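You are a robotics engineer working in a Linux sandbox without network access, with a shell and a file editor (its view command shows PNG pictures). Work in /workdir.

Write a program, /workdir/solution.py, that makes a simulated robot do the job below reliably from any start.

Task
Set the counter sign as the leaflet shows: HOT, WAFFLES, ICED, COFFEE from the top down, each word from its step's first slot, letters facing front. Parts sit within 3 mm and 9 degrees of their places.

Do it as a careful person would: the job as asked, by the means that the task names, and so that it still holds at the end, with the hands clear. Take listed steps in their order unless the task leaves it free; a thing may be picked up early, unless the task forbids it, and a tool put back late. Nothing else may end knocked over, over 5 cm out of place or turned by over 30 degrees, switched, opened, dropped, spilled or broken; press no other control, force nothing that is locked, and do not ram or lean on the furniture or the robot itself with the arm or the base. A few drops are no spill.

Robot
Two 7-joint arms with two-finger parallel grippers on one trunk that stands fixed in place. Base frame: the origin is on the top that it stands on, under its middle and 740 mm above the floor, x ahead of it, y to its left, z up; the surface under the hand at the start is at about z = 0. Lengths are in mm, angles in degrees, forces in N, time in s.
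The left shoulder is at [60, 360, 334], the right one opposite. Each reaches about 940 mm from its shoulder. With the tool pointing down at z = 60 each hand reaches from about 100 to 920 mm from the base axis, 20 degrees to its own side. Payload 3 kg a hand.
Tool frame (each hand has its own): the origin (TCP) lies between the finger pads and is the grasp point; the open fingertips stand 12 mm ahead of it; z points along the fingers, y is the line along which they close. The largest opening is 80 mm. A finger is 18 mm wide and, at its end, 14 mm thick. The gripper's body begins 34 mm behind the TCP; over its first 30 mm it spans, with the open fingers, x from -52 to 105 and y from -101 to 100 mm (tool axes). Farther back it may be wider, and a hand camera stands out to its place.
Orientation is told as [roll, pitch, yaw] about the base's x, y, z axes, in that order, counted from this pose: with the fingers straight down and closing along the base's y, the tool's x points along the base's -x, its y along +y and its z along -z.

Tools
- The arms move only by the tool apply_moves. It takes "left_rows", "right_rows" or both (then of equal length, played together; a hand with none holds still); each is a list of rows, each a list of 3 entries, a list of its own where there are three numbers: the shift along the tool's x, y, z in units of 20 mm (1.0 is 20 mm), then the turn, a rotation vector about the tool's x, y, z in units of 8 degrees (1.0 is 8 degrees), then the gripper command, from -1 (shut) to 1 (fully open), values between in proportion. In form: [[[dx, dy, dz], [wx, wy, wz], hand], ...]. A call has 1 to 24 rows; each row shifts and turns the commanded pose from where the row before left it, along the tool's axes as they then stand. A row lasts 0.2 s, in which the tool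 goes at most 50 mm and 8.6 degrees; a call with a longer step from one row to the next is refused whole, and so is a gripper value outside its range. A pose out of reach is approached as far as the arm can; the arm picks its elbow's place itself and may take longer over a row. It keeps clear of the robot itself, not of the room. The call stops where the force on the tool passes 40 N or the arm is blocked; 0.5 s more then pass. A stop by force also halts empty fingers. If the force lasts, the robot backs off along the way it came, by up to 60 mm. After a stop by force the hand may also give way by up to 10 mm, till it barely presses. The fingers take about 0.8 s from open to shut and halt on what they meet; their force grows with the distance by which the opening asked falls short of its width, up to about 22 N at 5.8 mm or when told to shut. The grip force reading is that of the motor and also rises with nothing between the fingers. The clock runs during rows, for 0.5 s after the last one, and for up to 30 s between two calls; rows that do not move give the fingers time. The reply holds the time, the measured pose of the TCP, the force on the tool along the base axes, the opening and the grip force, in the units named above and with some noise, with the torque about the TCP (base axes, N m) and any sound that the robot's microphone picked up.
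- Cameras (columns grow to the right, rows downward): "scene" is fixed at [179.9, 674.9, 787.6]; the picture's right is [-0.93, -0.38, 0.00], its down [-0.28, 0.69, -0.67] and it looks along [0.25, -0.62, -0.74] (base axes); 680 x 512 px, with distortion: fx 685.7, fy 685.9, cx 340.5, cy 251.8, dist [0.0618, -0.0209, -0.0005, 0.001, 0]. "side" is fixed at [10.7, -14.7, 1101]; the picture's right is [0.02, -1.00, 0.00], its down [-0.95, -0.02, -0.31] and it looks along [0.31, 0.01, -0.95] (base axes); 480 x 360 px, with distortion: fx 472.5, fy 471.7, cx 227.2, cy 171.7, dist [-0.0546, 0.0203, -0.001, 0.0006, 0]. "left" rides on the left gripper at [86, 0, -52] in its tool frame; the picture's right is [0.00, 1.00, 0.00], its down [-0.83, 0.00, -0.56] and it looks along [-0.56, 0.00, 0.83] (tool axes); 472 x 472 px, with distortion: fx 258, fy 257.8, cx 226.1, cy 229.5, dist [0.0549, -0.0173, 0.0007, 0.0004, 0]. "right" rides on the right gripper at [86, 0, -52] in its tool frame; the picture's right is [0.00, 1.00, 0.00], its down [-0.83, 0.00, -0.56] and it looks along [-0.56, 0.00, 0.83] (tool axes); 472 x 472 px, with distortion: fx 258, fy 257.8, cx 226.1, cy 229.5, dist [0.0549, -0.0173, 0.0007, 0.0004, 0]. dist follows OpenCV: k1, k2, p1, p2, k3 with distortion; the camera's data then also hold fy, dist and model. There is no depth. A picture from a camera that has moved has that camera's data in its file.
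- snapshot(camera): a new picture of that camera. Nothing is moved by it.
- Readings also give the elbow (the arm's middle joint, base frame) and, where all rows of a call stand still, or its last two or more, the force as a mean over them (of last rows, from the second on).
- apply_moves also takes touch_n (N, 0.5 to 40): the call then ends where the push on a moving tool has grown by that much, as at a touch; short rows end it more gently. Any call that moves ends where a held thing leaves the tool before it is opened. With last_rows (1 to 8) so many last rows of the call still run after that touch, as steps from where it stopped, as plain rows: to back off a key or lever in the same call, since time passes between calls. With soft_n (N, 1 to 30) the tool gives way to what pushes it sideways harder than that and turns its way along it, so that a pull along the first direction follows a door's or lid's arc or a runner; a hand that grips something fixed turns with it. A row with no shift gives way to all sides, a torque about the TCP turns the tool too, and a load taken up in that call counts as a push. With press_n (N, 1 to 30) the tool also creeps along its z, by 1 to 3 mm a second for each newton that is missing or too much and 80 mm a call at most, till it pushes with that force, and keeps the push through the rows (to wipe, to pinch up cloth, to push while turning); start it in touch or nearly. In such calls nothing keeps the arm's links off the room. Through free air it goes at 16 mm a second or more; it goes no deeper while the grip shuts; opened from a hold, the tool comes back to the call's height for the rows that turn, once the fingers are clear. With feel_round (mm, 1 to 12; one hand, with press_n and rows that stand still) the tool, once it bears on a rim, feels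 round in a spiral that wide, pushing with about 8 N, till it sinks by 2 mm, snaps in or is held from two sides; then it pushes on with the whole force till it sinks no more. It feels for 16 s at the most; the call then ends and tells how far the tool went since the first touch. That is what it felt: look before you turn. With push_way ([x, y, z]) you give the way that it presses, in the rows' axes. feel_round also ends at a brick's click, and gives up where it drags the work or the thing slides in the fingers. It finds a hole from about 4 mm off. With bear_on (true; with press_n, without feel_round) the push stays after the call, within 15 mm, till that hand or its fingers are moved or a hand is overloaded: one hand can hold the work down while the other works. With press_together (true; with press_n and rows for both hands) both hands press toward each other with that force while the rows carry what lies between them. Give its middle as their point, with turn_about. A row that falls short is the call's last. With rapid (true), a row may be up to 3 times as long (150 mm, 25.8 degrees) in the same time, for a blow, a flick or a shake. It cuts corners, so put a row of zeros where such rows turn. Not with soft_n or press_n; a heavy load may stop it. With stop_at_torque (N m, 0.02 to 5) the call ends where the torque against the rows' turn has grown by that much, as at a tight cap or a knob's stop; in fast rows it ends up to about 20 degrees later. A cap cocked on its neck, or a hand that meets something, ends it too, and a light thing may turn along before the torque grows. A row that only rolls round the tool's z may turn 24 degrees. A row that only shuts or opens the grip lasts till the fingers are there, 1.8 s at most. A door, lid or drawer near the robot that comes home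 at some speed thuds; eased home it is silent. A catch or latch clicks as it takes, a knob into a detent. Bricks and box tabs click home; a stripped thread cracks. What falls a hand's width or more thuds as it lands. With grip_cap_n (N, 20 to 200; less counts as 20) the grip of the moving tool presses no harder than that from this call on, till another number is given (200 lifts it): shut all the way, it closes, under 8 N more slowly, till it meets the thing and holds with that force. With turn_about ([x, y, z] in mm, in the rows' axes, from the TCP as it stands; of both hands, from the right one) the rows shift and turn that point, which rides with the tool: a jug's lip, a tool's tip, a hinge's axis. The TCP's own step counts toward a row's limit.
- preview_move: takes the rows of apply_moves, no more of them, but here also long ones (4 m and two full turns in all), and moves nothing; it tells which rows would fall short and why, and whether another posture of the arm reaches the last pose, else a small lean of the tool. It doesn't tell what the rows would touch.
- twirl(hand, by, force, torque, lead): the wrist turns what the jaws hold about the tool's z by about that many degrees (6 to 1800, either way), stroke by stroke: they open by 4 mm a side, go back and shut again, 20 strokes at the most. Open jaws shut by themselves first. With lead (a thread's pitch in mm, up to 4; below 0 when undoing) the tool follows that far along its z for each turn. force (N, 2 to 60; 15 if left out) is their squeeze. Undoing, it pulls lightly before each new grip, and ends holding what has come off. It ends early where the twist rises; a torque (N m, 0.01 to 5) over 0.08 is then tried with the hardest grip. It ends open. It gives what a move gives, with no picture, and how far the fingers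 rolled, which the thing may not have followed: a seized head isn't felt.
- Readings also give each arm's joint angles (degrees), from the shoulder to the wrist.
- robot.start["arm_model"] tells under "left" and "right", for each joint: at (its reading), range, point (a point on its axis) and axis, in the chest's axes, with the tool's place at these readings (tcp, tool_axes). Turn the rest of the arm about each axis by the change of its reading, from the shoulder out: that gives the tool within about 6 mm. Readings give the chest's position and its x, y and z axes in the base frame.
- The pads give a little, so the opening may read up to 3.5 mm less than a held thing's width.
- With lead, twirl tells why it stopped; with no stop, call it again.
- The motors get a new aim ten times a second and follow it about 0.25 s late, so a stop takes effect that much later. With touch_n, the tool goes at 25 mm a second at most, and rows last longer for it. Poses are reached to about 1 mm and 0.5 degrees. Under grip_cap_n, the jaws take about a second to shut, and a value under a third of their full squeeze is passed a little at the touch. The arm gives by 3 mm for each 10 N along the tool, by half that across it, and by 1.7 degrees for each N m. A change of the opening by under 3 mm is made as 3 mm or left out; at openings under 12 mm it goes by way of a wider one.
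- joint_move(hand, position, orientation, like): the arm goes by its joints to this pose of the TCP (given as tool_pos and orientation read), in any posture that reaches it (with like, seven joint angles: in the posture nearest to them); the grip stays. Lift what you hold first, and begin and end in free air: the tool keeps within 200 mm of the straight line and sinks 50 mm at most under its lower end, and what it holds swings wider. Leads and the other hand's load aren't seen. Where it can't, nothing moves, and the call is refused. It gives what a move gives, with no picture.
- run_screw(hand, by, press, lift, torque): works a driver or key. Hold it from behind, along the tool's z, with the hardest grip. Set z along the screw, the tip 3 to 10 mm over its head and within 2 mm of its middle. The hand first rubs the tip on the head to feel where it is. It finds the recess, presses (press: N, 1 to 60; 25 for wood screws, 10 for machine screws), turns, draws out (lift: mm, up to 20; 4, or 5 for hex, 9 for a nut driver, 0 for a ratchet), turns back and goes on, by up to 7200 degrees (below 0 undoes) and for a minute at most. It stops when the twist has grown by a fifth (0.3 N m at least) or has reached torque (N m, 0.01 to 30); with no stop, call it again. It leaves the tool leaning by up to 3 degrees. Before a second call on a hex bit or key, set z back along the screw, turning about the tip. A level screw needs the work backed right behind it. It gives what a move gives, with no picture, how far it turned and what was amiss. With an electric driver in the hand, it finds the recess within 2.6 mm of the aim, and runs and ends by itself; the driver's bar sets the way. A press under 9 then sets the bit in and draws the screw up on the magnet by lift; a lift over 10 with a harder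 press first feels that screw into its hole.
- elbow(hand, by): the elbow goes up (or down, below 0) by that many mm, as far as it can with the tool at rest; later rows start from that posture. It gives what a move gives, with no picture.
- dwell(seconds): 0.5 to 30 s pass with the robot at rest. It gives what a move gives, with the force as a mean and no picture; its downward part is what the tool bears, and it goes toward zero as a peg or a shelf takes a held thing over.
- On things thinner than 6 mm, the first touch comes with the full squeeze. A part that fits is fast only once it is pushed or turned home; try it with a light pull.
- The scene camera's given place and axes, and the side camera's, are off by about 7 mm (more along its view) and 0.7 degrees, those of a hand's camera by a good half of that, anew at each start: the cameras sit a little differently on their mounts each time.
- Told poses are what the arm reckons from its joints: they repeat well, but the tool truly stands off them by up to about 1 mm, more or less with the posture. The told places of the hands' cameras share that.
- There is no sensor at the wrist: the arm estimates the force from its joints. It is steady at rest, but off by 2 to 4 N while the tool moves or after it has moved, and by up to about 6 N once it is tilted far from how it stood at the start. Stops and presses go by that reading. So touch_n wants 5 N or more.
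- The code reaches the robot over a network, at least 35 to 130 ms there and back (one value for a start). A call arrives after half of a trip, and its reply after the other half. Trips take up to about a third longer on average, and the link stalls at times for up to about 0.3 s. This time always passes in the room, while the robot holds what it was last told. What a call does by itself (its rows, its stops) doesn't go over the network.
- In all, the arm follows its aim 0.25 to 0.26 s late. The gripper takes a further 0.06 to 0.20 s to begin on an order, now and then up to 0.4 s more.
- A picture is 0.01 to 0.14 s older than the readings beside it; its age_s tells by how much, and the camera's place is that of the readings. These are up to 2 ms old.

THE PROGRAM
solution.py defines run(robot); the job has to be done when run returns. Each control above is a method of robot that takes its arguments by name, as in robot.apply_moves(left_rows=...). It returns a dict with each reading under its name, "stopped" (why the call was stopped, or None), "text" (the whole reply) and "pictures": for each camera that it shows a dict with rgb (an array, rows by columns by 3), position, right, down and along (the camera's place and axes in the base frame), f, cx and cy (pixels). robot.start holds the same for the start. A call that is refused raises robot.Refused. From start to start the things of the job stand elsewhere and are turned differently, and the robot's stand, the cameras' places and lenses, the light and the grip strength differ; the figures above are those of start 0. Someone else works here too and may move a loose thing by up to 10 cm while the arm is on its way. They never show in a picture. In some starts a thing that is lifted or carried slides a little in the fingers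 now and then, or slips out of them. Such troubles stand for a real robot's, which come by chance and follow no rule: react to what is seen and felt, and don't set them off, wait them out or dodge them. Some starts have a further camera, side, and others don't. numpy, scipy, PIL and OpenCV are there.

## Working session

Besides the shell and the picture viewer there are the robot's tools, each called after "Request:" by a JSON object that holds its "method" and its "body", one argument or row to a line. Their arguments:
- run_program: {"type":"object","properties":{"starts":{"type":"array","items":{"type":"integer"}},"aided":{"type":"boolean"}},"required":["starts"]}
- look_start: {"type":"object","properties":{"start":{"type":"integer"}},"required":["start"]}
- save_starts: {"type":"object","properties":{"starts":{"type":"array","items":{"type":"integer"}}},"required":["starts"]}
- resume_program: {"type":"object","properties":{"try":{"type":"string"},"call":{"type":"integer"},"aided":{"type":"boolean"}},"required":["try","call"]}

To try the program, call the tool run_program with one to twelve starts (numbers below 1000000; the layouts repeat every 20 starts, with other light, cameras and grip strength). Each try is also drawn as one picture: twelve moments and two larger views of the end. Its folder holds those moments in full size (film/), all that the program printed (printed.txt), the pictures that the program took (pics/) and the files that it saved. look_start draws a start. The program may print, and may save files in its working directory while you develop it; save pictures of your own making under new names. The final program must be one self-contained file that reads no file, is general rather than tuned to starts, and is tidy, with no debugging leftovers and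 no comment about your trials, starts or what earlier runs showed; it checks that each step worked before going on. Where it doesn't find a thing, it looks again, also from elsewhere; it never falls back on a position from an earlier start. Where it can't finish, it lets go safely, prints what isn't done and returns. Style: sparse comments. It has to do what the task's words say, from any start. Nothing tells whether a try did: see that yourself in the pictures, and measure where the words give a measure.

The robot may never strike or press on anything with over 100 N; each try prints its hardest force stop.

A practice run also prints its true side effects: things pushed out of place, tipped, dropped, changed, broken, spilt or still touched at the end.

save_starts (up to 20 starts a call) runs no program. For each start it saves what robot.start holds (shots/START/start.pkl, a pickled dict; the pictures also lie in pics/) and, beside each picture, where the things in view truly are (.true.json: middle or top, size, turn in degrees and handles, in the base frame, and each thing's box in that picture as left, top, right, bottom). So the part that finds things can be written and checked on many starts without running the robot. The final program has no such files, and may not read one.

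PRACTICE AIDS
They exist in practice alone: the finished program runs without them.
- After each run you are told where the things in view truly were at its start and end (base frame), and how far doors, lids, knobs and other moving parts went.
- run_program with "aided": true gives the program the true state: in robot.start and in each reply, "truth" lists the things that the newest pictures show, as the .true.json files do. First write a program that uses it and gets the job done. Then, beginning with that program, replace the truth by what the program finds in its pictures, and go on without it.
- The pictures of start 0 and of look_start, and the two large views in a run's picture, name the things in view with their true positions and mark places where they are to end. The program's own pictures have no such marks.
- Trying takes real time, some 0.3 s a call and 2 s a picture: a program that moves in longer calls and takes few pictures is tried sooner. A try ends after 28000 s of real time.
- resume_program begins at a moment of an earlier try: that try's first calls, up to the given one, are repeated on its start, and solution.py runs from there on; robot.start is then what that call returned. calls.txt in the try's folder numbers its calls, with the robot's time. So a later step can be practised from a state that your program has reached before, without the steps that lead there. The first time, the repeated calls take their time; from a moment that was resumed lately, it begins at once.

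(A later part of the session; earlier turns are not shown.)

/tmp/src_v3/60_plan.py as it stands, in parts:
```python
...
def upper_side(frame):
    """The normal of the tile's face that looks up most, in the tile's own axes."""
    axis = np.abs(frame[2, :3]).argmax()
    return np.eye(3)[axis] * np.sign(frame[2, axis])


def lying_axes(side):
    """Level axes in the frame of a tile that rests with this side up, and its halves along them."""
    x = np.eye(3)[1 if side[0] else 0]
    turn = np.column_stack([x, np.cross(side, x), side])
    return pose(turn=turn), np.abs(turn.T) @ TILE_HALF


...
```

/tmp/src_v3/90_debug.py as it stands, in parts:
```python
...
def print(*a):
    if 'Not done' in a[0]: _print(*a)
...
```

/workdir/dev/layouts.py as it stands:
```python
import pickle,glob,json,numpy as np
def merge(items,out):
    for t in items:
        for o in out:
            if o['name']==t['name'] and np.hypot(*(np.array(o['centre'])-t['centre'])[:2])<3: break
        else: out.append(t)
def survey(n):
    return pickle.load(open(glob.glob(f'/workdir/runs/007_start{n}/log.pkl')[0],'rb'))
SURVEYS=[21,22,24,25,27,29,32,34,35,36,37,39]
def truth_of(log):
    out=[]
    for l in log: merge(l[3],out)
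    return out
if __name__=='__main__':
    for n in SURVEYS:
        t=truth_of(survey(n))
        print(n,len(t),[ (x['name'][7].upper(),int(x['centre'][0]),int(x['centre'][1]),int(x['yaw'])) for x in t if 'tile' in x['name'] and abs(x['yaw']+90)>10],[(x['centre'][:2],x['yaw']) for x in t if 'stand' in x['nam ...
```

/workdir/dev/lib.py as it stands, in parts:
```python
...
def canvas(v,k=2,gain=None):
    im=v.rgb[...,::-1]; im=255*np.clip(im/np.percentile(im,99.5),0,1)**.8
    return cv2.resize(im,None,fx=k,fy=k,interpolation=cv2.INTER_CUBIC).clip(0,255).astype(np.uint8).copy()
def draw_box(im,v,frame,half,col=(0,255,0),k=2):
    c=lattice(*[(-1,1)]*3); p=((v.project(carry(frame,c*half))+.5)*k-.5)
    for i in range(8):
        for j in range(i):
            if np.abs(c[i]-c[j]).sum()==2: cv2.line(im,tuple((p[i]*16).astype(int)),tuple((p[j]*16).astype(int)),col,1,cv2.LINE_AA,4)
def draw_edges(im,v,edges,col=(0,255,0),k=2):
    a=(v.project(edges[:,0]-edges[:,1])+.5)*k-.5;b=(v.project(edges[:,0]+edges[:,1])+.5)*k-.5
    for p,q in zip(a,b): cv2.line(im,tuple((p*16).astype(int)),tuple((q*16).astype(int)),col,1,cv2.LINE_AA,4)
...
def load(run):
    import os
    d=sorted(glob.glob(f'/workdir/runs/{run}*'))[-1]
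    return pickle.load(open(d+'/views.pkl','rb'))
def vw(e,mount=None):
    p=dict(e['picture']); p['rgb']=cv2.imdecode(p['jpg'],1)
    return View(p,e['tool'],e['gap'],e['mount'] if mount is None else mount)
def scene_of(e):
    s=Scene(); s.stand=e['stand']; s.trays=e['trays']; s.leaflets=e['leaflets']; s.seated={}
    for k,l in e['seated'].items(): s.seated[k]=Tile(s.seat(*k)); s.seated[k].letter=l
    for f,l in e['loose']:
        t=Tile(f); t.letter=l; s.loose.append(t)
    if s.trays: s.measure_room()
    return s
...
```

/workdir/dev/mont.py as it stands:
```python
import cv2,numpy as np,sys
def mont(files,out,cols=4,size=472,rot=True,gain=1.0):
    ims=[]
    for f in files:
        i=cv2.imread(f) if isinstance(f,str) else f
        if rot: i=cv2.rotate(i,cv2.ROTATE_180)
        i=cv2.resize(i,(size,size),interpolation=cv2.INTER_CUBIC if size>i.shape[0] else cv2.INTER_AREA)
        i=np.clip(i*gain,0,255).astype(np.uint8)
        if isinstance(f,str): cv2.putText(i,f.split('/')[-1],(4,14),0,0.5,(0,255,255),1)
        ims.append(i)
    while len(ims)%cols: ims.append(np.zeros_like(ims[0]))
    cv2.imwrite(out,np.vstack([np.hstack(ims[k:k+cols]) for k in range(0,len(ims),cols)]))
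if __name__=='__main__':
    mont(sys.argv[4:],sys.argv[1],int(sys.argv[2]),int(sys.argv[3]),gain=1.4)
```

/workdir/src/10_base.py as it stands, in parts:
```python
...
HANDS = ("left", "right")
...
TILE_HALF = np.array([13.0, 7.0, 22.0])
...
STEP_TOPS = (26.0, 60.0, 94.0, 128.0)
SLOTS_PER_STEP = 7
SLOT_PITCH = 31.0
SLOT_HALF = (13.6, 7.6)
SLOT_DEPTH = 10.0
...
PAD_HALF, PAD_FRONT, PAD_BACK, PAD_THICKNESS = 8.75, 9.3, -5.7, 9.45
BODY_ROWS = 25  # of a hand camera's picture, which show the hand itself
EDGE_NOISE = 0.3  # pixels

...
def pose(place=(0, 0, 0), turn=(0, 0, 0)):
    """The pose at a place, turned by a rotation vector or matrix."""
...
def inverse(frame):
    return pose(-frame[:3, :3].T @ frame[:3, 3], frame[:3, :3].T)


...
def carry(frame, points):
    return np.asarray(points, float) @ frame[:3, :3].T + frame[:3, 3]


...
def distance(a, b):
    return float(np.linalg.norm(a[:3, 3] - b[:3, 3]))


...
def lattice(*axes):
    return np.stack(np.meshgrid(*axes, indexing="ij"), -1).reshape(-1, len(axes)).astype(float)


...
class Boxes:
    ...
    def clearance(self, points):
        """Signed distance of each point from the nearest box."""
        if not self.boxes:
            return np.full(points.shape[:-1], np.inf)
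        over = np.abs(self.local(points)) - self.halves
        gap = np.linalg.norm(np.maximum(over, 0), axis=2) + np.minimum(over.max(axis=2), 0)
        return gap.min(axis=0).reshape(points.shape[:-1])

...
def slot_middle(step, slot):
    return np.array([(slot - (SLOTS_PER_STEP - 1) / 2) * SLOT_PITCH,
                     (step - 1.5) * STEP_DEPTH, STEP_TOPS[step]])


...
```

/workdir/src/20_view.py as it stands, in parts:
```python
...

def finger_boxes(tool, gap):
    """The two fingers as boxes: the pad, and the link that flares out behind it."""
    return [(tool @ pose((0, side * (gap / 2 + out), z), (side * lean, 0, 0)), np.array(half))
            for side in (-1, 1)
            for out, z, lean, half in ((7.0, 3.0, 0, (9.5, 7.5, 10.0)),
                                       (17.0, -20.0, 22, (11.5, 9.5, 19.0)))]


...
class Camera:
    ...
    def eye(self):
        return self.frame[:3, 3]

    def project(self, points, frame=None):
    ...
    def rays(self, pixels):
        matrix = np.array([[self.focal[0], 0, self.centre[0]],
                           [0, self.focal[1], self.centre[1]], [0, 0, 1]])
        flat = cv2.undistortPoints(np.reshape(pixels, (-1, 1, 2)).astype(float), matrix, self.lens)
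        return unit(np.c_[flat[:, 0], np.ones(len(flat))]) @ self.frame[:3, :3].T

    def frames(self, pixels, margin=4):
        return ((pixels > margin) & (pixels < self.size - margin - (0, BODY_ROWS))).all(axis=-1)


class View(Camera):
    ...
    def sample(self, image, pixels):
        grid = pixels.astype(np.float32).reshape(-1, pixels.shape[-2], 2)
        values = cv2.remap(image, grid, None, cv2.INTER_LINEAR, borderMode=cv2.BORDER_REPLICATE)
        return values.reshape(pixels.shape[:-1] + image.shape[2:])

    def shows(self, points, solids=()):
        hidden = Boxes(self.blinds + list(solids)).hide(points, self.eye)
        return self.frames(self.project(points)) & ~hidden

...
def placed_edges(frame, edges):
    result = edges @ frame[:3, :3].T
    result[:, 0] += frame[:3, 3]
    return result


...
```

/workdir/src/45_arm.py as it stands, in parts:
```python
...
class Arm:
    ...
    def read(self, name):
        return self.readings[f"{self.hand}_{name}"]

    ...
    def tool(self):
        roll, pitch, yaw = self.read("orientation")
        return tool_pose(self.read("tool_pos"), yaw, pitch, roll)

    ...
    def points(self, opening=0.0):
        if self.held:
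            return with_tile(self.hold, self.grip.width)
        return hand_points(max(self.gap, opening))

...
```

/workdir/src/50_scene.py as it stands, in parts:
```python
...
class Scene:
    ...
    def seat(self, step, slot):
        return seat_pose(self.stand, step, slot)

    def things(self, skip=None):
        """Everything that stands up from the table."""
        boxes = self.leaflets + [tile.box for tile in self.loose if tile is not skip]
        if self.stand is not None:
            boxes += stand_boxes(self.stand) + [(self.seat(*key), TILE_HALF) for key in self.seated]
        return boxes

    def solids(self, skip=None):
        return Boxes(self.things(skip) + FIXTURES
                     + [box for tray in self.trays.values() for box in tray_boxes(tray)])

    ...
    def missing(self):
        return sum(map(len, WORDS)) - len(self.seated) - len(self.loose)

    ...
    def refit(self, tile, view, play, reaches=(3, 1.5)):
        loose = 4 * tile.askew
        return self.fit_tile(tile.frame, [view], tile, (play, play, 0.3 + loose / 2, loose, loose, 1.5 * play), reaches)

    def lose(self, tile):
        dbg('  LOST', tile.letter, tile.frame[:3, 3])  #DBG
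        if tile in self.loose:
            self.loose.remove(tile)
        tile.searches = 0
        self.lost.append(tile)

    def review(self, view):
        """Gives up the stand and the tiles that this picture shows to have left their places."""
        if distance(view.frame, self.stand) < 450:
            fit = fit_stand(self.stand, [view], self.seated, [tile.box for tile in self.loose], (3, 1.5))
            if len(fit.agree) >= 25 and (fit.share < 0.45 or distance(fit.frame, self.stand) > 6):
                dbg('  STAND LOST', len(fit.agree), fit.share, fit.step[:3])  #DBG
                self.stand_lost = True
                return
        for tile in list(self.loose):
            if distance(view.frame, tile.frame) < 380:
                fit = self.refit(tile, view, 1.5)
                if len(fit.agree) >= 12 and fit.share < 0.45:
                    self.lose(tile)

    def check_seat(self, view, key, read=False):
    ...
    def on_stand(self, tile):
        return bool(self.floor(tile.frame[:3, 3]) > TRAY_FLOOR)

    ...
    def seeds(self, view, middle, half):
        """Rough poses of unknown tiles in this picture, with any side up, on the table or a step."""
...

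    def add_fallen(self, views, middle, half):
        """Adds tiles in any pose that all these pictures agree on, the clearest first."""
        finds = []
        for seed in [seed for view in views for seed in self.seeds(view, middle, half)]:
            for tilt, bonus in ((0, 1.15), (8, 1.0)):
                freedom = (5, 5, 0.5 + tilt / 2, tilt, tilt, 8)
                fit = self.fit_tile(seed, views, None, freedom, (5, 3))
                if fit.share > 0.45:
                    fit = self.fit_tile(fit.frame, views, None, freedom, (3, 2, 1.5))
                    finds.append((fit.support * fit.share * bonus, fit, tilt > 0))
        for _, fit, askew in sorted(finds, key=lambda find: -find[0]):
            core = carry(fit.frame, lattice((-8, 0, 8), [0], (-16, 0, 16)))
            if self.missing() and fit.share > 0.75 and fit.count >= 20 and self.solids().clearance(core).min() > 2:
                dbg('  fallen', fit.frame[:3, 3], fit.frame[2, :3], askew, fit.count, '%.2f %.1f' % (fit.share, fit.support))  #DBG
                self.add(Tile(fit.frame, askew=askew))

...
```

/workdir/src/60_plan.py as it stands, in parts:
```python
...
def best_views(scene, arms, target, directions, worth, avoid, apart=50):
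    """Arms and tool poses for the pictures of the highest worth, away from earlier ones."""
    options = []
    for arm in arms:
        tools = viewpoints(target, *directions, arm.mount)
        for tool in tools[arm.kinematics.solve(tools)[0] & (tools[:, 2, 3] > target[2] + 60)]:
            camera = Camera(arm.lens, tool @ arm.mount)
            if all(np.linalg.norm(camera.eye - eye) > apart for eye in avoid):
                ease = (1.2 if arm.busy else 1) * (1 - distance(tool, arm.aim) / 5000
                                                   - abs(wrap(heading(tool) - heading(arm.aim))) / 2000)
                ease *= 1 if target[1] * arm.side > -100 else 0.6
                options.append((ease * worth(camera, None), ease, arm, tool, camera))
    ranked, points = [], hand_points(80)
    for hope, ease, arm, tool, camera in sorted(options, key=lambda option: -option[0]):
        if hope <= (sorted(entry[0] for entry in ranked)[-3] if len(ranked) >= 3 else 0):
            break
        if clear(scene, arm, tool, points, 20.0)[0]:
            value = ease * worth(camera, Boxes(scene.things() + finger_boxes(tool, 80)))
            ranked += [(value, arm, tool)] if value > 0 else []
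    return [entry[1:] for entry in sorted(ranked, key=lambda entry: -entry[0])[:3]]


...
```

```bash
cd /workdir/dev; cat > t_lost.py <<'E'
from lib import *
cases=[('025_start82',36,(267,200)),('025_start82',61,(366,169)),('025_start86',15,(242,299)),('025_start86',44,(462,-317)),('025_start86',54,(362,-407)),('025_start86',61,(462,-316)),('025_start86',74,(462,-377)),('024_start83',19,(329,220))]
ims=[]
for run,i,xy in cases:
    e=load(run)[i]; v=vw(e); s=scene_of(e)
    if e['hold'] is not None: v.blinds.append((v.tool@inverse(e['hold']),TILE_HALF+1))
    t=min(s.loose,key=lambda t:np.linalg.norm(t.frame[:2,3]-xy))
    f=s.refit(t,v,1.5)
    print(run,i,len(f.agree),'%.2f'%f.share,f.step[:6],'dist %.0f'%distance(v.frame,t.frame), [ '%.2f'%s.refit(t,v,p,r).share for p,r in ((3,(4,2.5,1.5)),(1.5,(1.5,)))])
    k=8; im=canvas(v,k); sg=f.sights[0]; ed=placed_edges(f.frame,sg.edges)
    draw_edges(im,v,ed[f.agree],(0,255,0),k); draw_edges(im,v,ed[~f.agree],(0,0,255),k)
    c=(v.project(t.frame[:3,3])*k).astype(int); im=cv2.copyMakeBorder(im,300,300,300,300,0)
    ims.append(im[c[1]+300-240:c[1]+300+240,c[0]+300-240:c[0]+300+240])
mont(ims,'/workdir/view/a.png',4,330,rot=True)
E
python3 t_lost.py
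```

```text
025_start82 36 13 0.23 [ 0.34 -0.14  0.01  0.    0.    0.64] dist 347 ['0.31', '0.31']
025_start82 61 13 0.23 [ 0.36  0.26  0.01  0.    0.   -0.17] dist 156 ['1.00', '0.23']
025_start86 15 25 0.36 [-0.03 -0.66  0.06  0.    0.   -1.85] dist 235 ['0.84', '0.40']
025_start86 44 18 0.39 [-0.34  0.82  0.14  0.    0.    0.52] dist 108 ['0.61', '0.11']
025_start86 54 21 0.19 [ 0.68 -0.76 -0.07  0.    0.    1.6 ] dist 111 ['0.81', '0.19']
025_start86 61 20 0.40 [0.51 0.69 0.13 0.   0.   0.69] dist 213 ['0.55', '0.40']
025_start86 74 23 0.39 [ 1.68 -0.99  0.16  0.    0.    0.19] dist 260 ['0.96', '0.22']
024_start83 19 12 0.42 [ 0.57  0.76 -0.    0.    0.   -1.86] dist 343 ['0.92', '0.58']
```

View /workdir/view/a.png

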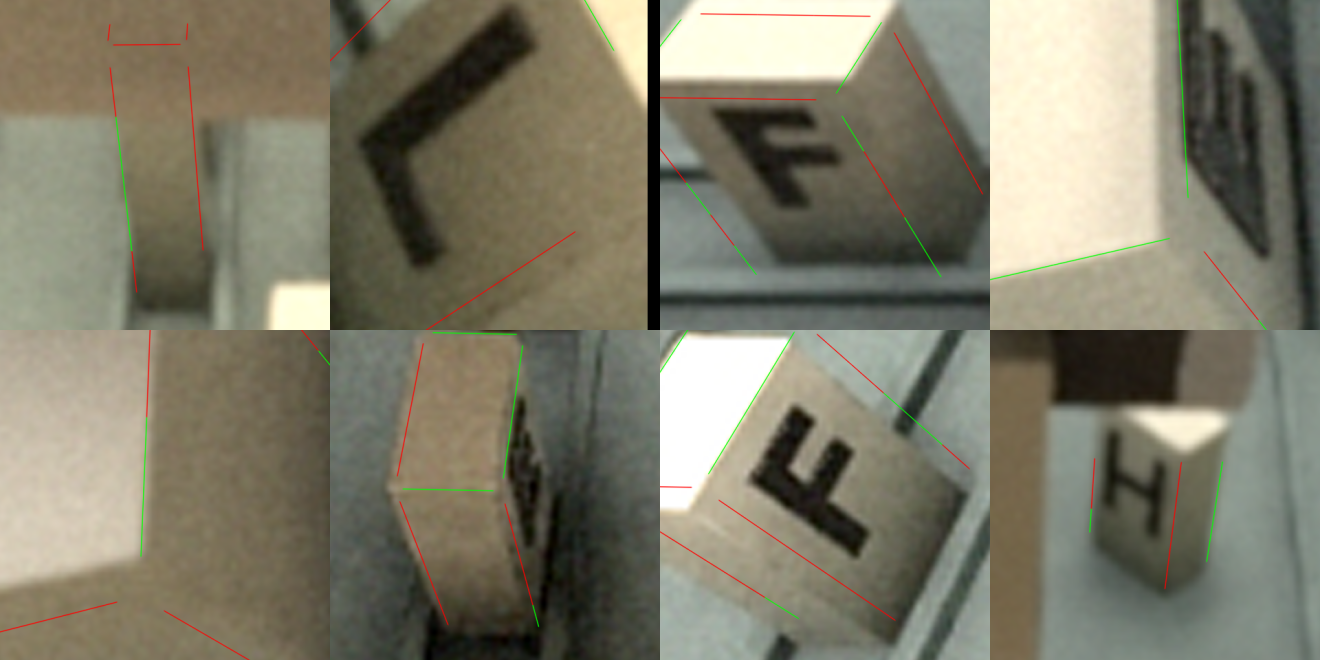

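```bash
cd /workdir/dev; python3 - <<'E'
from lib import *
ims=[]
for run,i in (('025_start82',36),('025_start88',18),('025_start88',19),('025_start88',20)):
    e=load(run)[i]; v=vw(e); im=canvas(v,2)
    for f,l in e['loose']:
        if v.frames(v.project(f[:3,3])): draw_box(im,v,f,TILE_HALF)
    if e['hold'] is not None: draw_box(im,v,v.tool@inverse(e['hold']),TILE_HALF,(255,255,0))
    ims.append(im)
mont(ims,'/workdir/view/a.png',2,640,rot=True)
E
```

```text
(no output)
```

View /workdir/view/a.png

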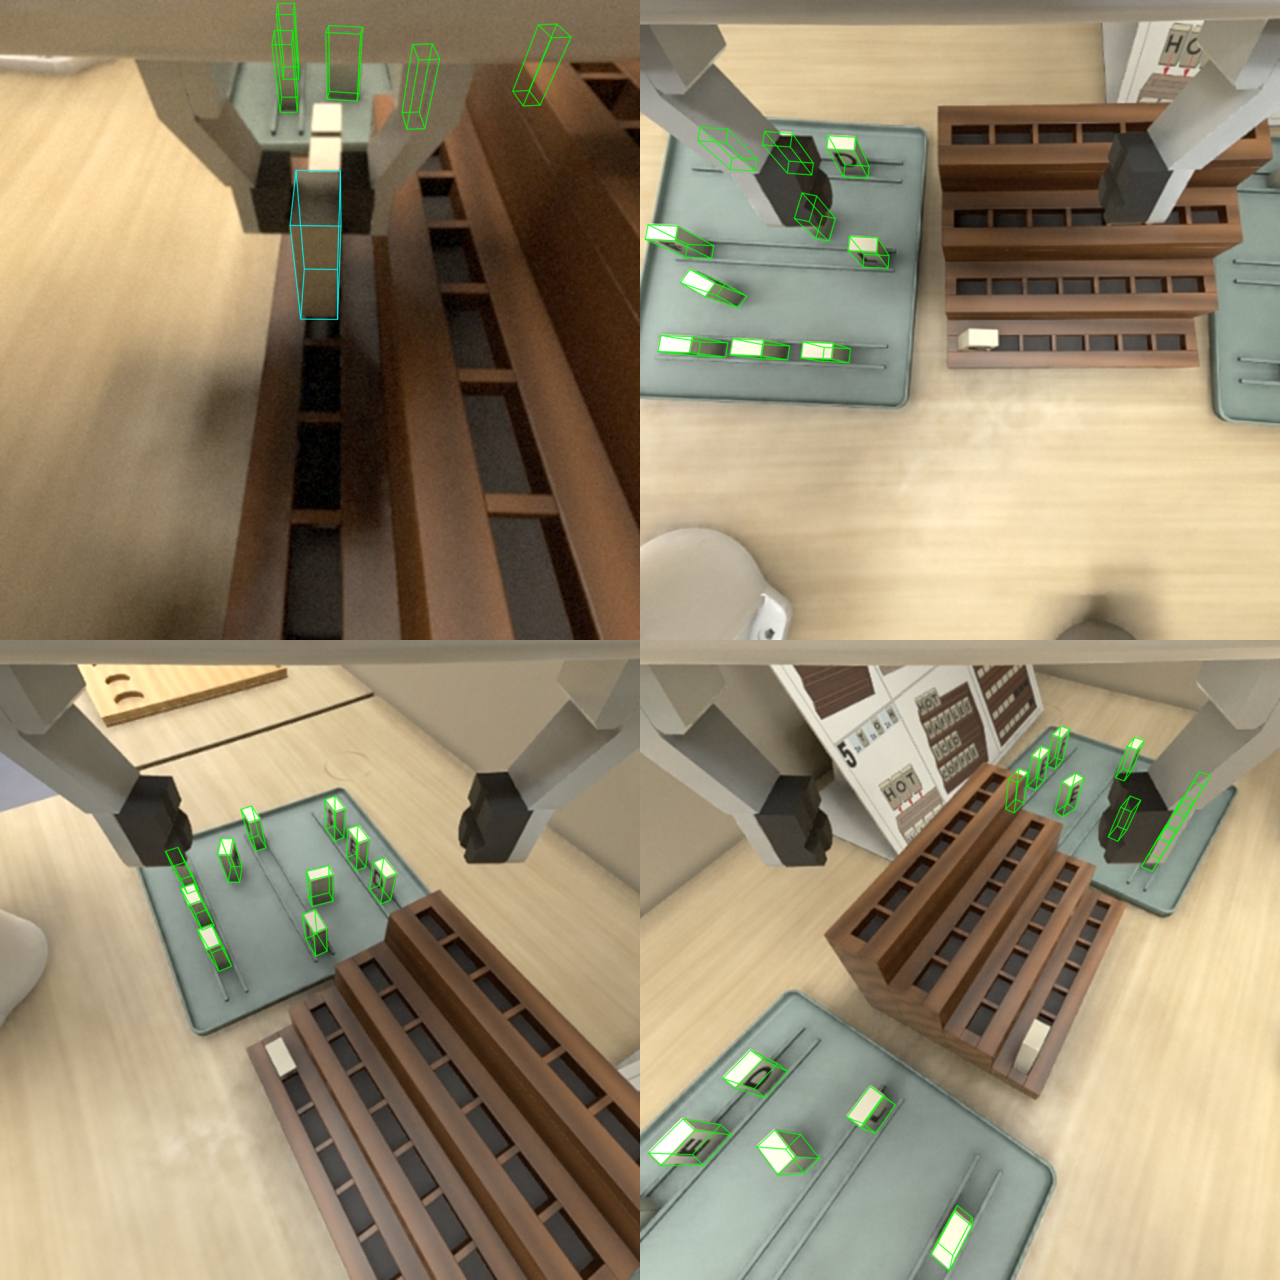

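```bash
cd /workdir/dev; cat > t_body.py <<'E'
from lib import *
import os
for d in sorted(glob.glob('/workdir/runs/02[345]*')):
    L=pickle.load(open(d+'/views.pkl','rb'))
    for h in HANDS:
        E=[e for e in L[8:] if e['hand']==h][:30]
        if len(E)<5: continue
        g=np.mean([np.abs(np.diff(cv2.GaussianBlur(np.log(vw(e).grey+8),(0,0),1),axis=0)) for e in E],axis=0)
        v=vw(E[-1]); out=[]
        for c in (30,236,440):
            r=380+g[380:,c-10:c+10].mean(1).argmax()+.5
            ray=v.tool[:3,:3].T@v.rays([[c,r]])[0]; eye=carry(inverse(v.tool),v.eye)
            p=eye+ray*(-36-eye[2])/ray[2]; out.append('%d:%.1f'%(472-r,p[0]))
        print(os.path.basename(d),h,out)
E
python3 t_body.py
```

```text
023_start60 left ['11:19.8', '12:19.8', '8:19.9']
023_start60 right ['33:51.6', '87:60.9', '8:46.0']
023_start61 left ['12:19.4', '13:19.7', '8:19.5']
023_start61 right ['3:19.7', '4:19.4', '54:44.5']
023_start64 left ['37:48.2', '47:50.2', '38:48.7']
023_start64 right ['4:19.6', '7:19.5', '5:19.4']
023_start68 left ['26:19.6', '27:19.4', '23:19.6']
023_start68 right ['2:19.9', '5:20.0', '2:19.4']
023_start70 left ['32:42.0', '80:53.5', '22:40.2']
023_start70 right ['32:41.7', '80:55.7', '43:46.4']
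023_start71 left ['20:18.8', '24:18.8', '23:19.1']
023_start71 right ['10:19.4', '11:19.1', '8:19.3']
024_start80 left ['8:20.0', '10:19.6', '7:19.2']
024_start80 right ['12:28.2', '18:30.1', '54:44.4']
024_start81 left ['54:43.5', '12:27.1', '46:41.0']
024_start81 right ['44:18.5', '46:18.4', '42:18.3']
024_start83 left ['15:19.1', '18:18.7', '17:19.1']
024_start83 right ['44:46.4', '35:41.8', '59:50.9']
024_start85 left ['34:18.8', '35:18.7', '30:18.5']
024_start85 right ['26:18.9', '27:18.4', '24:18.8']
025_start82 left ['47:47.3', '75:54.9', '31:43.2']
025_start82 right ['46:18.2', '46:17.7', '41:17.6']
025_start84 left ['2:20.1', '2:19.8', '39:38.7']
025_start84 right ['2:20.0', '5:19.5', '4:19.5']
025_start86 left ['29:37.5', '64:47.7', '51:44.7']
025_start86 right ['14:36.1', '56:49.1', '47:46.9']
025_start88 left ['66:41.0', '19:19.3', '18:19.3']
025_start88 right ['24:19.2', '27:19.2', '24:19.0']
```

```bash
cd /workdir; cp -r src /tmp/src_v4; python3 - <<'E'
def sub(p,*pairs):
    s=open(p).read()
    for a,b in pairs:
        assert a in s,(p,a)
        s=s.replace(a,b)
    open(p,'w').write(s)
sub('src/10_base.py',("BODY_ROWS = 25  # of a hand camera's picture, which show the hand itself\n",""))
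sub('src/20_view.py',('''def finger_boxes(tool, gap):
    """The two fingers as boxes: the pad, and the link that flares out behind it."""
    return [(tool @ pose((0, side * (gap / 2 + out), z), (side * lean, 0, 0)), np.array(half))
            for side in (-1, 1)
            for out, z, lean, half in ((7.0, 3.0, 0, (9.5, 7.5, 10.0)),
                                       (17.0, -20.0, 22, (11.5, 9.5, 19.0)))]
''','''def hand_boxes(tool, gap):
    """What the hand hides from its camera: its body, the pads and the links behind them."""
    body = tool @ pose((0, 0, -56)), np.array([21.5, 101.0, 20.0])
    return [body] + [(tool @ pose((0, side * (gap / 2 + out), z), (side * lean, 0, 0)), np.array(half))
                     for side in (-1, 1)
                     for out, z, lean, half in ((7.0, 3.0, 0, (9.5, 7.5, 10.0)),
                                                (17.0, -20.0, 22, (11.5, 9.5, 19.0)))]
'''),("finger_boxes","hand_boxes"),(" - margin - (0, BODY_ROWS)))"," - margin))"))
sub('src/60_plan.py',("finger_boxes","hand_boxes"))
sub('src/50_scene.py',('''                fit = self.refit(tile, view, 1.5)
                if len(fit.agree) >= 12 and fit.share < 0.45:
                    self.lose(tile)
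''','''                fits = (self.refit(tile, view, *way) for way in ((1.5, (3, 1.5)), (3, (6, 3, 1.5))))
                if all(len(fit.agree) >= 12 and fit.share < 0.45 for fit in fits):
                    self.lose(tile)
'''),('''        finds = []
        for seed in [seed for view in views for seed in self.seeds(view, middle, half)]:
''','''        seeds = [seed for view in views for seed in self.seeds(view, middle, half)]
        seeds += [self.seat(*key) for key in SLOTS if key not in self.seated and self.pale(self.seat(*key), views)]
        finds = []
        for seed in seeds:
'''),('''            if self.missing() and fit.share > 0.75 and fit.count >= 20 and self.solids().clearance(core).min() > 2:
''','''            core = core[core[:, 2] > fit.frame[2, 3] - 10]  # the foot may be in a slot
            if (self.missing() and fit.share > 0.75 and fit.count >= 20 and self.solids().clearance(core).min() > 2
                    and (not self.on_stand(fit) or self.pale(fit.frame, views))):
'''),('''    def add_fallen(self, views''','''    def pale(self, frame, views):
        """Whether the upper face of a tile in this pose shows much paler than the stand."""
        axes, half = lying_axes(upper_side(frame))
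        top = carry(frame @ axes, lattice((-0.8, 0, 0.8), (-0.7, 0, 0.7), [1]) * half)
        steps = carry(self.stand, [slot_middle(*key) - (0, 15, 0) for key in SLOTS])
        ratios = []
        for view in views:
            seen = [view.project(points[view.shows(points, self.things())]) for points in (top, steps)]
            if min(map(len, seen)) > 4:
                face, wood = (np.median(view.sample(view.grey, pixels)) for pixels in seen)
                ratios.append(face / wood)
        return bool(ratios) and np.median(ratios) > 1.35

    def add_fallen(self, views'''))
sub('src/10_base.py',("SLOT_PITCH = 31.0\n","SLOTS = tuple(itertools.product(range(len(STEP_TOPS)), range(SLOTS_PER_STEP)))\nSLOT_PITCH = 31.0\n"))
E
./build.sh; cd dev; cat > t_slot.py <<'E'
from lib import *
import re
def groups(run):
    txt=open(sorted(glob.glob(f'/workdir/runs/{run}*'))[-1]+'/out.txt').read().split('\n'); out=[]
    for n,l in enumerate(txt):
        if 'SEARCH' in l:
            p=np.array(l.split('[')[1].split(']')[0].split(),float); reach=float(l.split(']')[1]); idx=[]
            for m in txt[n+1:]:
                if 'MOVE' in m or 'SEARCH' in m or 'fallen' in m or len(idx)==3: break
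                if '[view' in m: idx.append(int(m.split('view')[1].strip(' ]')))
            out.append((p,reach,idx))
    return out
if __name__=='__main__':
  for run,sel in (('025_start88',slice(0,9,2)),('025_start82',slice(2,6)),('025_start84',slice(0,3))):
    L=load(run)
    for p,reach,idx in groups(run)[sel]:
        s=scene_of(L[idx[-1]]); views=[vw(L[i]) for i in idx]; s.missing=lambda:5
        R=[]
        _m=np.median
        print(run,p,idx,'pale slots',[k for k in SLOTS if k not in s.seated and s.pale(s.seat(*k),views)])
        s.add_fallen(views,p[:2],.7*reach)
E
python3 t_slot.py
```

```text
1955 solution.pyTraceback (most recent call last):
  File "/workdir/dev/t_slot.py", line 16, in <module>
    for p,reach,idx in groups(run)[sel]:
                       ~~~~~~^^^^^
  File "/workdir/dev/t_slot.py", line 7, in groups
    p=np.array(l.split('[')[1].split(']')[0].split(),float); reach=float(l.split(']')[1]); idx=[]
               ~~~~~~~~~~~~^^^
IndexError: list index out of range
```

```bash
cd /workdir/dev; sed -i "s/if 'SEARCH' in l:/if 'SEARCH [' in l:/" t_slot.py; python3 t_slot.py
```

```text
025_start88 [293.83 104.36 112.94] [18, 19, 20] pale slots [(0, 0), (3, 0), (3, 1), (3, 2), (3, 3), (3, 6)]
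  fallen [294.29  99.32  40.15] [0.21 0.   0.98] True 32 1.00 18.1
025_start88 [297.   105.6   54.31] [29, 30, 31] pale slots [(0, 0), (3, 0), (3, 1), (3, 2), (3, 3)]
  fallen [293.76 109.24  39.91] [-0.23 -0.08  0.97] True 37 0.93 20.2
025_start88 [292.39 107.1   44.67] [36, 37, 38] pale slots [(0, 0), (3, 0), (3, 1), (3, 2), (3, 3), (3, 6)]
  fallen [293.1  109.08  39.93] [-0.23 -0.05  0.97] True 30 1.00 17.5
025_start88 [376.8   10.15 122.61] [43, 44, 45] pale slots [(0, 0)]
  fallen [292.9  108.73  40.28] [-0.25 -0.03  0.97] True 47 0.94 23.7
025_start88 [291.27 122.16  55.  ] [53, 54, 55] pale slots [(0, 0), (3, 0), (3, 1), (3, 2), (3, 3)]
  fallen [292.93 109.11  40.07] [-0.23 -0.05  0.97] True 30 1.00 17.5
025_start82 [ 310.19 -187.4   168.98] [91, 92, 93] pale slots [(3, 4), (3, 5), (3, 6)]
  fallen [ 314.4  -115.05   74.56] [1. 0. 0.] False 45 0.82 24.4
025_start82 [415.74 182.7   26.  ] [103, 104, 105] pale slots []
  fallen [411.31 183.69  26.4 ] [0. 0. 1.] False 35 0.97 17.7
025_start82 [ 411.7  -122.48  167.13] [122, 123, 124] pale slots []
  fallen [ 428.07 -142.08  149.9 ] [0. 0. 1.] False 42 0.91 20.8
025_start82 [ 404.16 -126.15  165.92] [131, 132, 133] pale slots [(3, 6)]
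  fallen [ 419.06 -138.84  150.91] [0. 0. 1.] False 44 0.86 21.5
  fallen [304.04 -72.38  88.73] [ 0.12 -0.05  0.99] True 28 0.78 12.8
025_start84 [406.63 -74.13 166.5 ] [42, 43, 44] pale slots []
  fallen [405.68 -59.89  14.12] [-0.01  0.95  0.31] True 58 0.89 24.4
025_start84 [411.33 -65.62 166.24] [52, 53, 54] pale slots []
  fallen [420.33 -52.63  22.48] [0. 0. 1.] False 47 0.96 20.2
025_start84 [456.52 180.68 165.86] [119, 120, 121] pale slots []
  fallen [437.91 114.05 115.22] [0. 0. 1.] False 42 1.00 24.0
```

```bash
cd /workdir; cat src/*.py exp/e24.py > solution.py; python3 -m py_compile solution.py
```

```text
(no output)
```

Request:
{"method": "run_program", "body": {
  "starts": [88,87,89,90],
  "aided": true
}}

```text
start 88: the program ran to its end; ended at 1466 s after 829 calls; force stops 0; side effects: none; picture: runs/026_start88/film.png
truly, at the start (base frame, mm): sign stand middle [361.0, 11.0, 64.0], turned -90.0 degrees; letter c tile middle [286.0, 240.0, 26.0], turned -94.0 degrees; letter o tile middle [257.0, -263.0, 26.0], turned -95.0 degrees; letter f tile middle [395.0, 383.0, 26.0], turned -94.0 degrees; letter f tile middle [294.0, 359.0, 26.0], turned -94.0 degrees; letter e tile middle [489.0, 287.0, 26.0], turned -94.0 degrees; letter e tile middle [349.0, -362.0, 26.0], turned -95.0 degrees; letter i tile middle [252.0, -323.0, 26.0], turned -95.0 degrees; letter c tile middle [364.0, -182.0, 26.0], turned -95.0 degrees; letter e tile middle [456.0, -280.0, 26.0], turned -95.0 degrees; letter d tile middle [486.0, 227.0, 26.0], turned -94.0 degrees; letter w tile middle [349.0, 347.0, 26.0], turned 60.0 degrees; letter a tile middle [262.0, -204.0, 26.0], turned -95.0 degrees; letter f tile middle [461.0,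 -221.0, 26.0], turned -95.0 degrees; letter f tile middle [451.0, -340.0, 26.0], turned -95.0 degrees; letter l tile middle [384.0, 203.0, 26.0], turned -94.0 degrees
truly, at the end (base frame, mm): sign stand middle [362.0, 11.0, 64.0], turned -90.0 degrees; letter c tile middle [339.0, 73.0, 72.0], turned -90.0 degrees; letter o tile middle [294.0, 74.0, 38.0], turned -90.0 degrees; letter f tile middle [293.0, 42.0, 38.0], turned -90.0 degrees; letter f tile middle [385.0, 11.0, 106.0], turned -90.0 degrees; letter e tile middle [339.0, 43.0, 72.0], turned -90.0 degrees; letter e tile middle [385.0, -51.0, 106.0], turned -90.0 degrees; letter i tile middle [339.0, 104.0, 72.0], turned -90.0 degrees; letter c tile middle [293.0, 104.0, 38.0], turned -90.0 degrees; letter e tile middle [293.0, -50.0, 38.0], turned -90.0 degrees; letter d tile middle [339.0, 11.0, 72.0], turned -90.0 degrees; letter w tile middle [385.0, 104.0, 106.0], turned -91.0 degrees; letter a tile middle [385.0, 72.0, 106.0], turned -90.0 degrees; letter f tile middle [385.0, 42.0, 106.0], turned -90.0 degrees; letter f tile middle [293.0, 12.0, 38.0], turned -90.0 degrees; letter l tile middle [385.0, -21.0, 106.0], turned -91.0 degrees
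Not done: HOT lacks O.
1466.2 END seated 19 calls 829 real 730 cpu 168 sounds 2 troubles 3 feel 1

start 87: the program ran to its end; ended at 1420 s after 911 calls; force stops 0; side effects: none; picture: runs/026_start87/film.png
truly, at the start (base frame, mm): sign stand middle [318.0, -38.0, 64.0], turned -90.0 degrees; letter c tile middle [254.0, 188.0, 26.0], turned -83.0 degrees; letter o tile middle [211.0, -318.0, 26.0], turned -89.0 degrees; letter f tile middle [335.0, 349.0, 26.0], turned -83.0 degrees; letter f tile middle [239.0, 307.0, 26.0], turned -83.0 degrees; letter e tile middle [445.0, 272.0, 26.0], turned -83.0 degrees; letter e tile middle [313.0, -406.0, 26.0], turned -89.0 degrees; letter i tile middle [213.0, -378.0, 26.0], turned -89.0 degrees; letter c tile middle [310.0, -226.0, 26.0], turned -89.0 degrees; letter e tile middle [411.0, -314.0, 26.0], turned -89.0 degrees; letter d tile middle [453.0, 213.0, 26.0], turned -83.0 degrees; letter w tile middle [372.0, 252.0, 26.0], turned 90.0 degrees; letter a tile middle [210.0, -258.0, 26.0], turned -89.0 degrees; letter f tile middle [410.0, -254.0, 26.0], turned -89.0 degrees; letter f tile middle [412.0, -374.0, 26.0], turned -89.0 degrees; letter l tile middle [357.0, 170.0, 26.0], turned -83.0 degrees
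truly, at the end (base frame, mm): sign stand middle [320.0, -37.0, 64.0], turned -90.0 degrees; letter c tile middle [251.0, 56.0, 38.0], turned -90.0 degrees; letter o tile middle [389.0, 24.0, 140.0], turned -91.0 degrees; letter f tile middle [343.0, -6.0, 106.0], turned -90.0 degrees; letter f tile middle [343.0, -37.0, 106.0], turned -90.0 degrees; letter e tile middle [297.0, -6.0, 72.0], turned -90.0 degrees; letter e tile middle [342.0, -100.0, 106.0], turned -90.0 degrees; letter i tile middle [297.0, 55.0, 72.0], turned -90.0 degrees; letter c tile middle [297.0, 25.0, 72.0], turned -90.0 degrees; letter e tile middle [251.0, -68.0, 38.0], turned -90.0 degrees; letter d tile middle [297.0, -37.0, 72.0], turned -90.0 degrees; letter w tile middle [344.0, 55.0, 106.0], turned -90.0 degrees; letter a tile middle [343.0, 24.0, 106.0], turned -90.0 degrees; letter f tile middle [251.0, -37.0, 38.0], turned -90.0 degrees; letter f tile middle [251.0, -6.0, 38.0], turned -90.0 degrees; letter l tile middle [343.0, -68.0, 106.0], turned -91.0 degrees
1420.0 END seated 20 calls 909 real 693 cpu 130 sounds 0 troubles 3 feel 0

start 89: the program ran to its end; ended at 1112 s after 743 calls; force stops 0; side effects: none; picture: runs/026_start89/film.png
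truly, at the start (base frame, mm): sign stand middle [350.0, -41.0, 64.0], turned -89.0 degrees; letter c tile middle [269.0, 176.0, 26.0], turned -90.0 degrees; letter o tile middle [255.0, -333.0, 26.0], turned -92.0 degrees; letter f tile middle [370.0, 326.0, 26.0], turned -90.0 degrees; letter f tile middle [270.0, 296.0, 26.0], turned -90.0 degrees; letter e tile middle [469.0, 235.0, 26.0], turned -90.0 degrees; letter e tile middle [352.0, -426.0, 26.0], turned -92.0 degrees; letter i tile middle [253.0, -393.0, 26.0], turned -92.0 degrees; letter c tile middle [358.0, -246.0, 26.0], turned -92.0 degrees; letter e tile middle [429.0, -324.0, 26.0], turned -34.0 degrees; letter d tile middle [469.0, 175.0, 26.0], turned -90.0 degrees; letter w tile middle [430.0, 216.0, 26.0], turned 106.0 degrees; letter a tile middle [257.0, -273.0, 26.0], turned -92.0 degrees; letter f tile middle [487.0, -295.0, 26.0], turned -92.0 degrees; letter f tile middle [453.0, -400.0, 26.0], turned -92.0 degrees; letter l tile middle [369.0, 146.0, 26.0], turned -90.0 degrees
truly, at the end (base frame, mm): sign stand middle [351.0, -40.0, 64.0], turned -89.0 degrees; letter c tile middle [326.0, 21.0, 72.0], turned -88.0 degrees; letter o tile middle [418.0, 23.0, 140.0], turned -89.0 degrees; letter f tile middle [281.0, -10.0, 38.0], turned -89.0 degrees; letter f tile middle [373.0, -9.0, 106.0], turned -89.0 degrees; letter e tile middle [283.0, -104.0, 38.0], turned -89.0 degrees; letter e tile middle [374.0, -102.0, 106.0], turned -89.0 degrees; letter i tile middle [326.0, 52.0, 72.0], turned -88.0 degrees; letter c tile middle [279.0, 51.0, 38.0], turned -89.0 degrees; letter e tile middle [281.0, -73.0, 38.0], turned -89.0 degrees; letter d tile middle [328.0, -40.0,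 72.0], turned -89.0 degrees; letter w tile middle [372.0, 53.0, 106.0], turned -89.0 degrees; letter a tile middle [372.0, 21.0, 106.0], turned -89.0 degrees; letter f tile middle [373.0, -40.0, 106.0], turned -89.0 degrees; letter f tile middle [282.0, -42.0, 38.0], turned -89.0 degrees; letter l tile middle [374.0, -71.0, 106.0], turned -90.0 degrees
1111.7 END seated 20 calls 742 real 515 cpu 76 sounds 2 troubles 2 feel 0

start 90: the program ran to its end; ended at 1139 s after 746 calls; force stops 0; side effects: none; picture: runs/026_start90/film.png
truly, at the start (base frame, mm): sign stand middle [373.0, -39.0, 64.0], turned -89.0 degrees; letter c tile middle [268.0, 177.0, 26.0], turned -90.0 degrees; letter o tile middle [268.0, -313.0, 26.0], turned -90.0 degrees; letter f tile middle [367.0, 327.0, 26.0], turned -90.0 degrees; letter f tile middle [267.0, 297.0, 26.0], turned -90.0 degrees; letter e tile middle [468.0, 237.0, 26.0], turned -90.0 degrees; letter e tile middle [368.0, -403.0, 26.0], turned -90.0 degrees; letter i tile middle [268.0, -373.0, 26.0], turned -90.0 degrees; letter c tile middle [368.0, -223.0, 26.0], turned -90.0 degrees; letter e tile middle [468.0, -313.0, 26.0], turned -90.0 degrees; letter d tile middle [468.0, 177.0, 26.0], turned -90.0 degrees; letter w tile middle [422.0, 193.0, 26.0], turned 29.0 degrees; letter a tile middle [268.0, -253.0, 26.0], turned -90.0 degrees; letter f tile middle [430.0, -304.0, 26.0], turned 165.0 degrees; letter f tile middle [468.0, -373.0, 26.0], turned -90.0 degrees; letter l tile middle [368.0, 147.0, 26.0], turned -90.0 degrees
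truly, at the end (base frame, mm): sign stand middle [374.0, -39.0, 64.0], turned -89.0 degrees; letter c tile middle [350.0, 24.0, 72.0], turned -89.0 degrees; letter o tile middle [303.0, 23.0, 38.0], turned -89.0 degrees; letter f tile middle [396.0, -7.0, 106.0], turned -89.0 degrees; letter f tile middle [305.0, -40.0, 38.0], turned -89.0 degrees; letter e tile middle [305.0, -102.0, 38.0], turned -89.0 degrees; letter e tile middle [305.0, -70.0, 38.0], turned -89.0 degrees; letter i tile middle [348.0, 54.0, 72.0], turned -89.0 degrees; letter c tile middle [303.0, 54.0, 38.0], turned -89.0 degrees; letter e tile middle [398.0, -100.0, 106.0], turned -89.0 degrees; letter d tile middle [350.0, -39.0, 72.0], turned -89.0 degrees; letter w tile middle [395.0, 54.0, 106.0], turned -89.0 degrees; letter a tile middle [396.0, 23.0, 106.0], turned -89.0 degrees; letter f tile middle [304.0, -9.0, 38.0], turned -89.0 degrees; letter f tile middle [396.0, -39.0, 106.0], turned -89.0 degrees; letter l tile middle [397.0, -70.0, 106.0], turned -89.0 degrees
1138.6 END seated 20 calls 744 real 533 cpu 78 sounds 1 troubles 3 feel 1
```

```bash
cd /workdir; for s in 88 87 89 90; do echo == $s; ./lg 026_start$s 'DROP|TROUBLE|LOST|SEARCH|SOUND|FEEL|EXC|END|fallen' 130; done
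```

```text
== 88
 146.4 DROP O [ 329.87 -142.1   207.55]
 147.6   SOUND heard: thud
 150.3   LOST O [ 322.4  -158.85  175.53]
 151.6 TROUBLE a tile has slipped out
 151.6 SEARCH [ 322.4  -158.85  175.53] 280
 165.2   fallen [ 343.59 -156.29   17.89] [0.05 0.99 0.15] True 47 0.85 26.8
 198.1 DROP None [390.01  26.1  193.75]
 202.9   LOST None [367.2  -34.55 170.42]
 204.2 TROUBLE a tile has slipped out
 205.0 SEARCH [367.2  -34.55 170.42] 280
 213.7 SEARCH [367.2  -34.55 170.42] 400
 228.4 SEARCH [392.26 293.79   0.  ] 280
 261.2 SEARCH [ 357.39 -272.53    0.  ] 280
 281.7 SEARCH (260, (-367.8820296465866)) 330
 302.8 SEARCH (260, (-116.76788038443166)) 330
 314.3 SEARCH (260, (134.34626887772328)) 330
 336.8 SEARCH (260, (385.46041813987824)) 330
 360.6 SEARCH ((569.0639045468903), (-367.8820296465866)) 330
 377.5 SEARCH ((569.0639045468903), (-116.76788038443166)) 330
 387.9 SEARCH ((569.0639045468903), (134.34626887772328)) 330
 416.0 SEARCH ((569.0639045468903), (385.46041813987824)) 330
 685.3 DROP I [ 361.95 -167.13  265.82]
 686.5   SOUND heard: thud
 689.1   LOST I [ 332.78 -213.77  226.49]
 690.3 TROUBLE a tile has slipped out
 690.3 SEARCH [ 332.78 -213.77  226.49] 280
 702.9   fallen [ 408.79 -189.23   11.05] [0. 1. 0.] False 47 0.84 26.7
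 702.9 SEARCH [ 332.78 -213.77  226.49] 400
 938.6   FEEL [-0.74 -2.3   1.49] [0.5, 2.0, 8.5] it did not arrive
1466.2 END seated 19 calls 829 real 730 cpu 168
== 87
 291.4 DROP E [273.44 -82.65 191.65]
 295.5   LOST E [324.92 -14.43 167.37]
 296.7 TROUBLE a tile has slipped out
 297.4 SEARCH [324.92 -14.43 167.37] 280
 304.5   fallen [ 165.   -157.77    8.62] [0. 1. 0.] False 39 0.83 20.8
 426.5 DROP I [317.27  -9.91 208.82]
 430.5   LOST I [316.45 -74.42 184.95]
 431.7 TROUBLE a tile has slipped out
 432.4 SEARCH [316.45 -74.42 184.95] 280
 440.1 SEARCH [316.45 -74.42 184.95] 400
 456.1   fallen [113.9  -39.36   5.98] [-0.02  0.99 -0.13] True 49 1.00 24.8
 624.5 DROP C [298.03  -6.62 195.67]
 628.0   LOST C [278.82 -95.9  165.89]
 629.1 TROUBLE a tile has slipped out
 629.9 SEARCH [278.82 -95.9  165.89] 280
 637.2 SEARCH [278.82 -95.9  165.89] 400
 653.0   fallen [295.27  28.85  77.3 ] [-0.08 -0.03  1.  ] True 32 0.84 14.5
 720.2   LOST None [301.86 152.37  26.  ]
 720.2 SEARCH [301.86 152.37  26.  ] 280
 729.8   fallen [317.48 172.67  12.36] [-0.02  1.   -0.03] True 42 0.88 25.0
1420.0 END seated 20 calls 909 real 693 cpu 130
== 89
 180.7 DROP F [312.7   27.93 193.5 ]
 182.0   SOUND heard: thud
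 185.1   LOST F [326.8   72.9  168.67]
 186.3 TROUBLE a tile has slipped out
 187.1 SEARCH [326.8   72.9  168.67] 280
 194.6   fallen [309.61  24.74  82.01] [0. 0. 1.] False 31 1.00 17.9
 619.3 DROP W [401.07 108.64 192.14]
 620.5   SOUND heard: thud
 623.3   LOST W [400.59 129.25 166.18]
 624.5 TROUBLE a tile has slipped out
 625.3 SEARCH [400.59 129.25 166.18] 280
 632.6   fallen [395.74  91.68  34.28] [0.11 0.   0.99] True 42 0.98 18.9
1111.7 END seated 20 calls 742 real 515 cpu 76
== 90
 357.5 DROP I [ 336.97 -231.35  200.49]
 358.7   SOUND heard: thud
 361.8   LOST I [ 335.58 -206.23  174.28]
 363.0 TROUBLE a tile has slipped out
 363.0 SEARCH [ 335.58 -206.23  174.28] 280
 376.8   fallen [ 336.8  -229.82   25.86] [0. 0. 1.] False 35 1.00 18.8
 566.9 DROP A [395.06  24.27 181.45]
 570.3   LOST A [395.18  24.21 147.13]
 571.6 TROUBLE a tile has slipped out
 573.0 SEARCH [395.18  24.21 147.13] 280
 581.6   fallen [394.71  23.79 105.98] [0. 0. 1.] False 30 1.00 17.7
 637.5 DROP A [400.34  41.43 191.77]
 641.6   LOST A [404.65  92.56 166.13]
 642.8 TROUBLE a tile has slipped out
 643.7 SEARCH [404.65  92.56 166.13] 280
 651.9   fallen [395.86  -9.87 108.09] [ 0.99  0.05 -0.13] True 41 0.93 24.5
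1011.4   FEEL [ 2.16 -1.27 -0.86] [1.8, -0.3, 1.9] stopped in row 3 (left hand): it sank and bears again, or is held from two side
1138.6 END seated 20 calls 744 real 533 cpu 78
```

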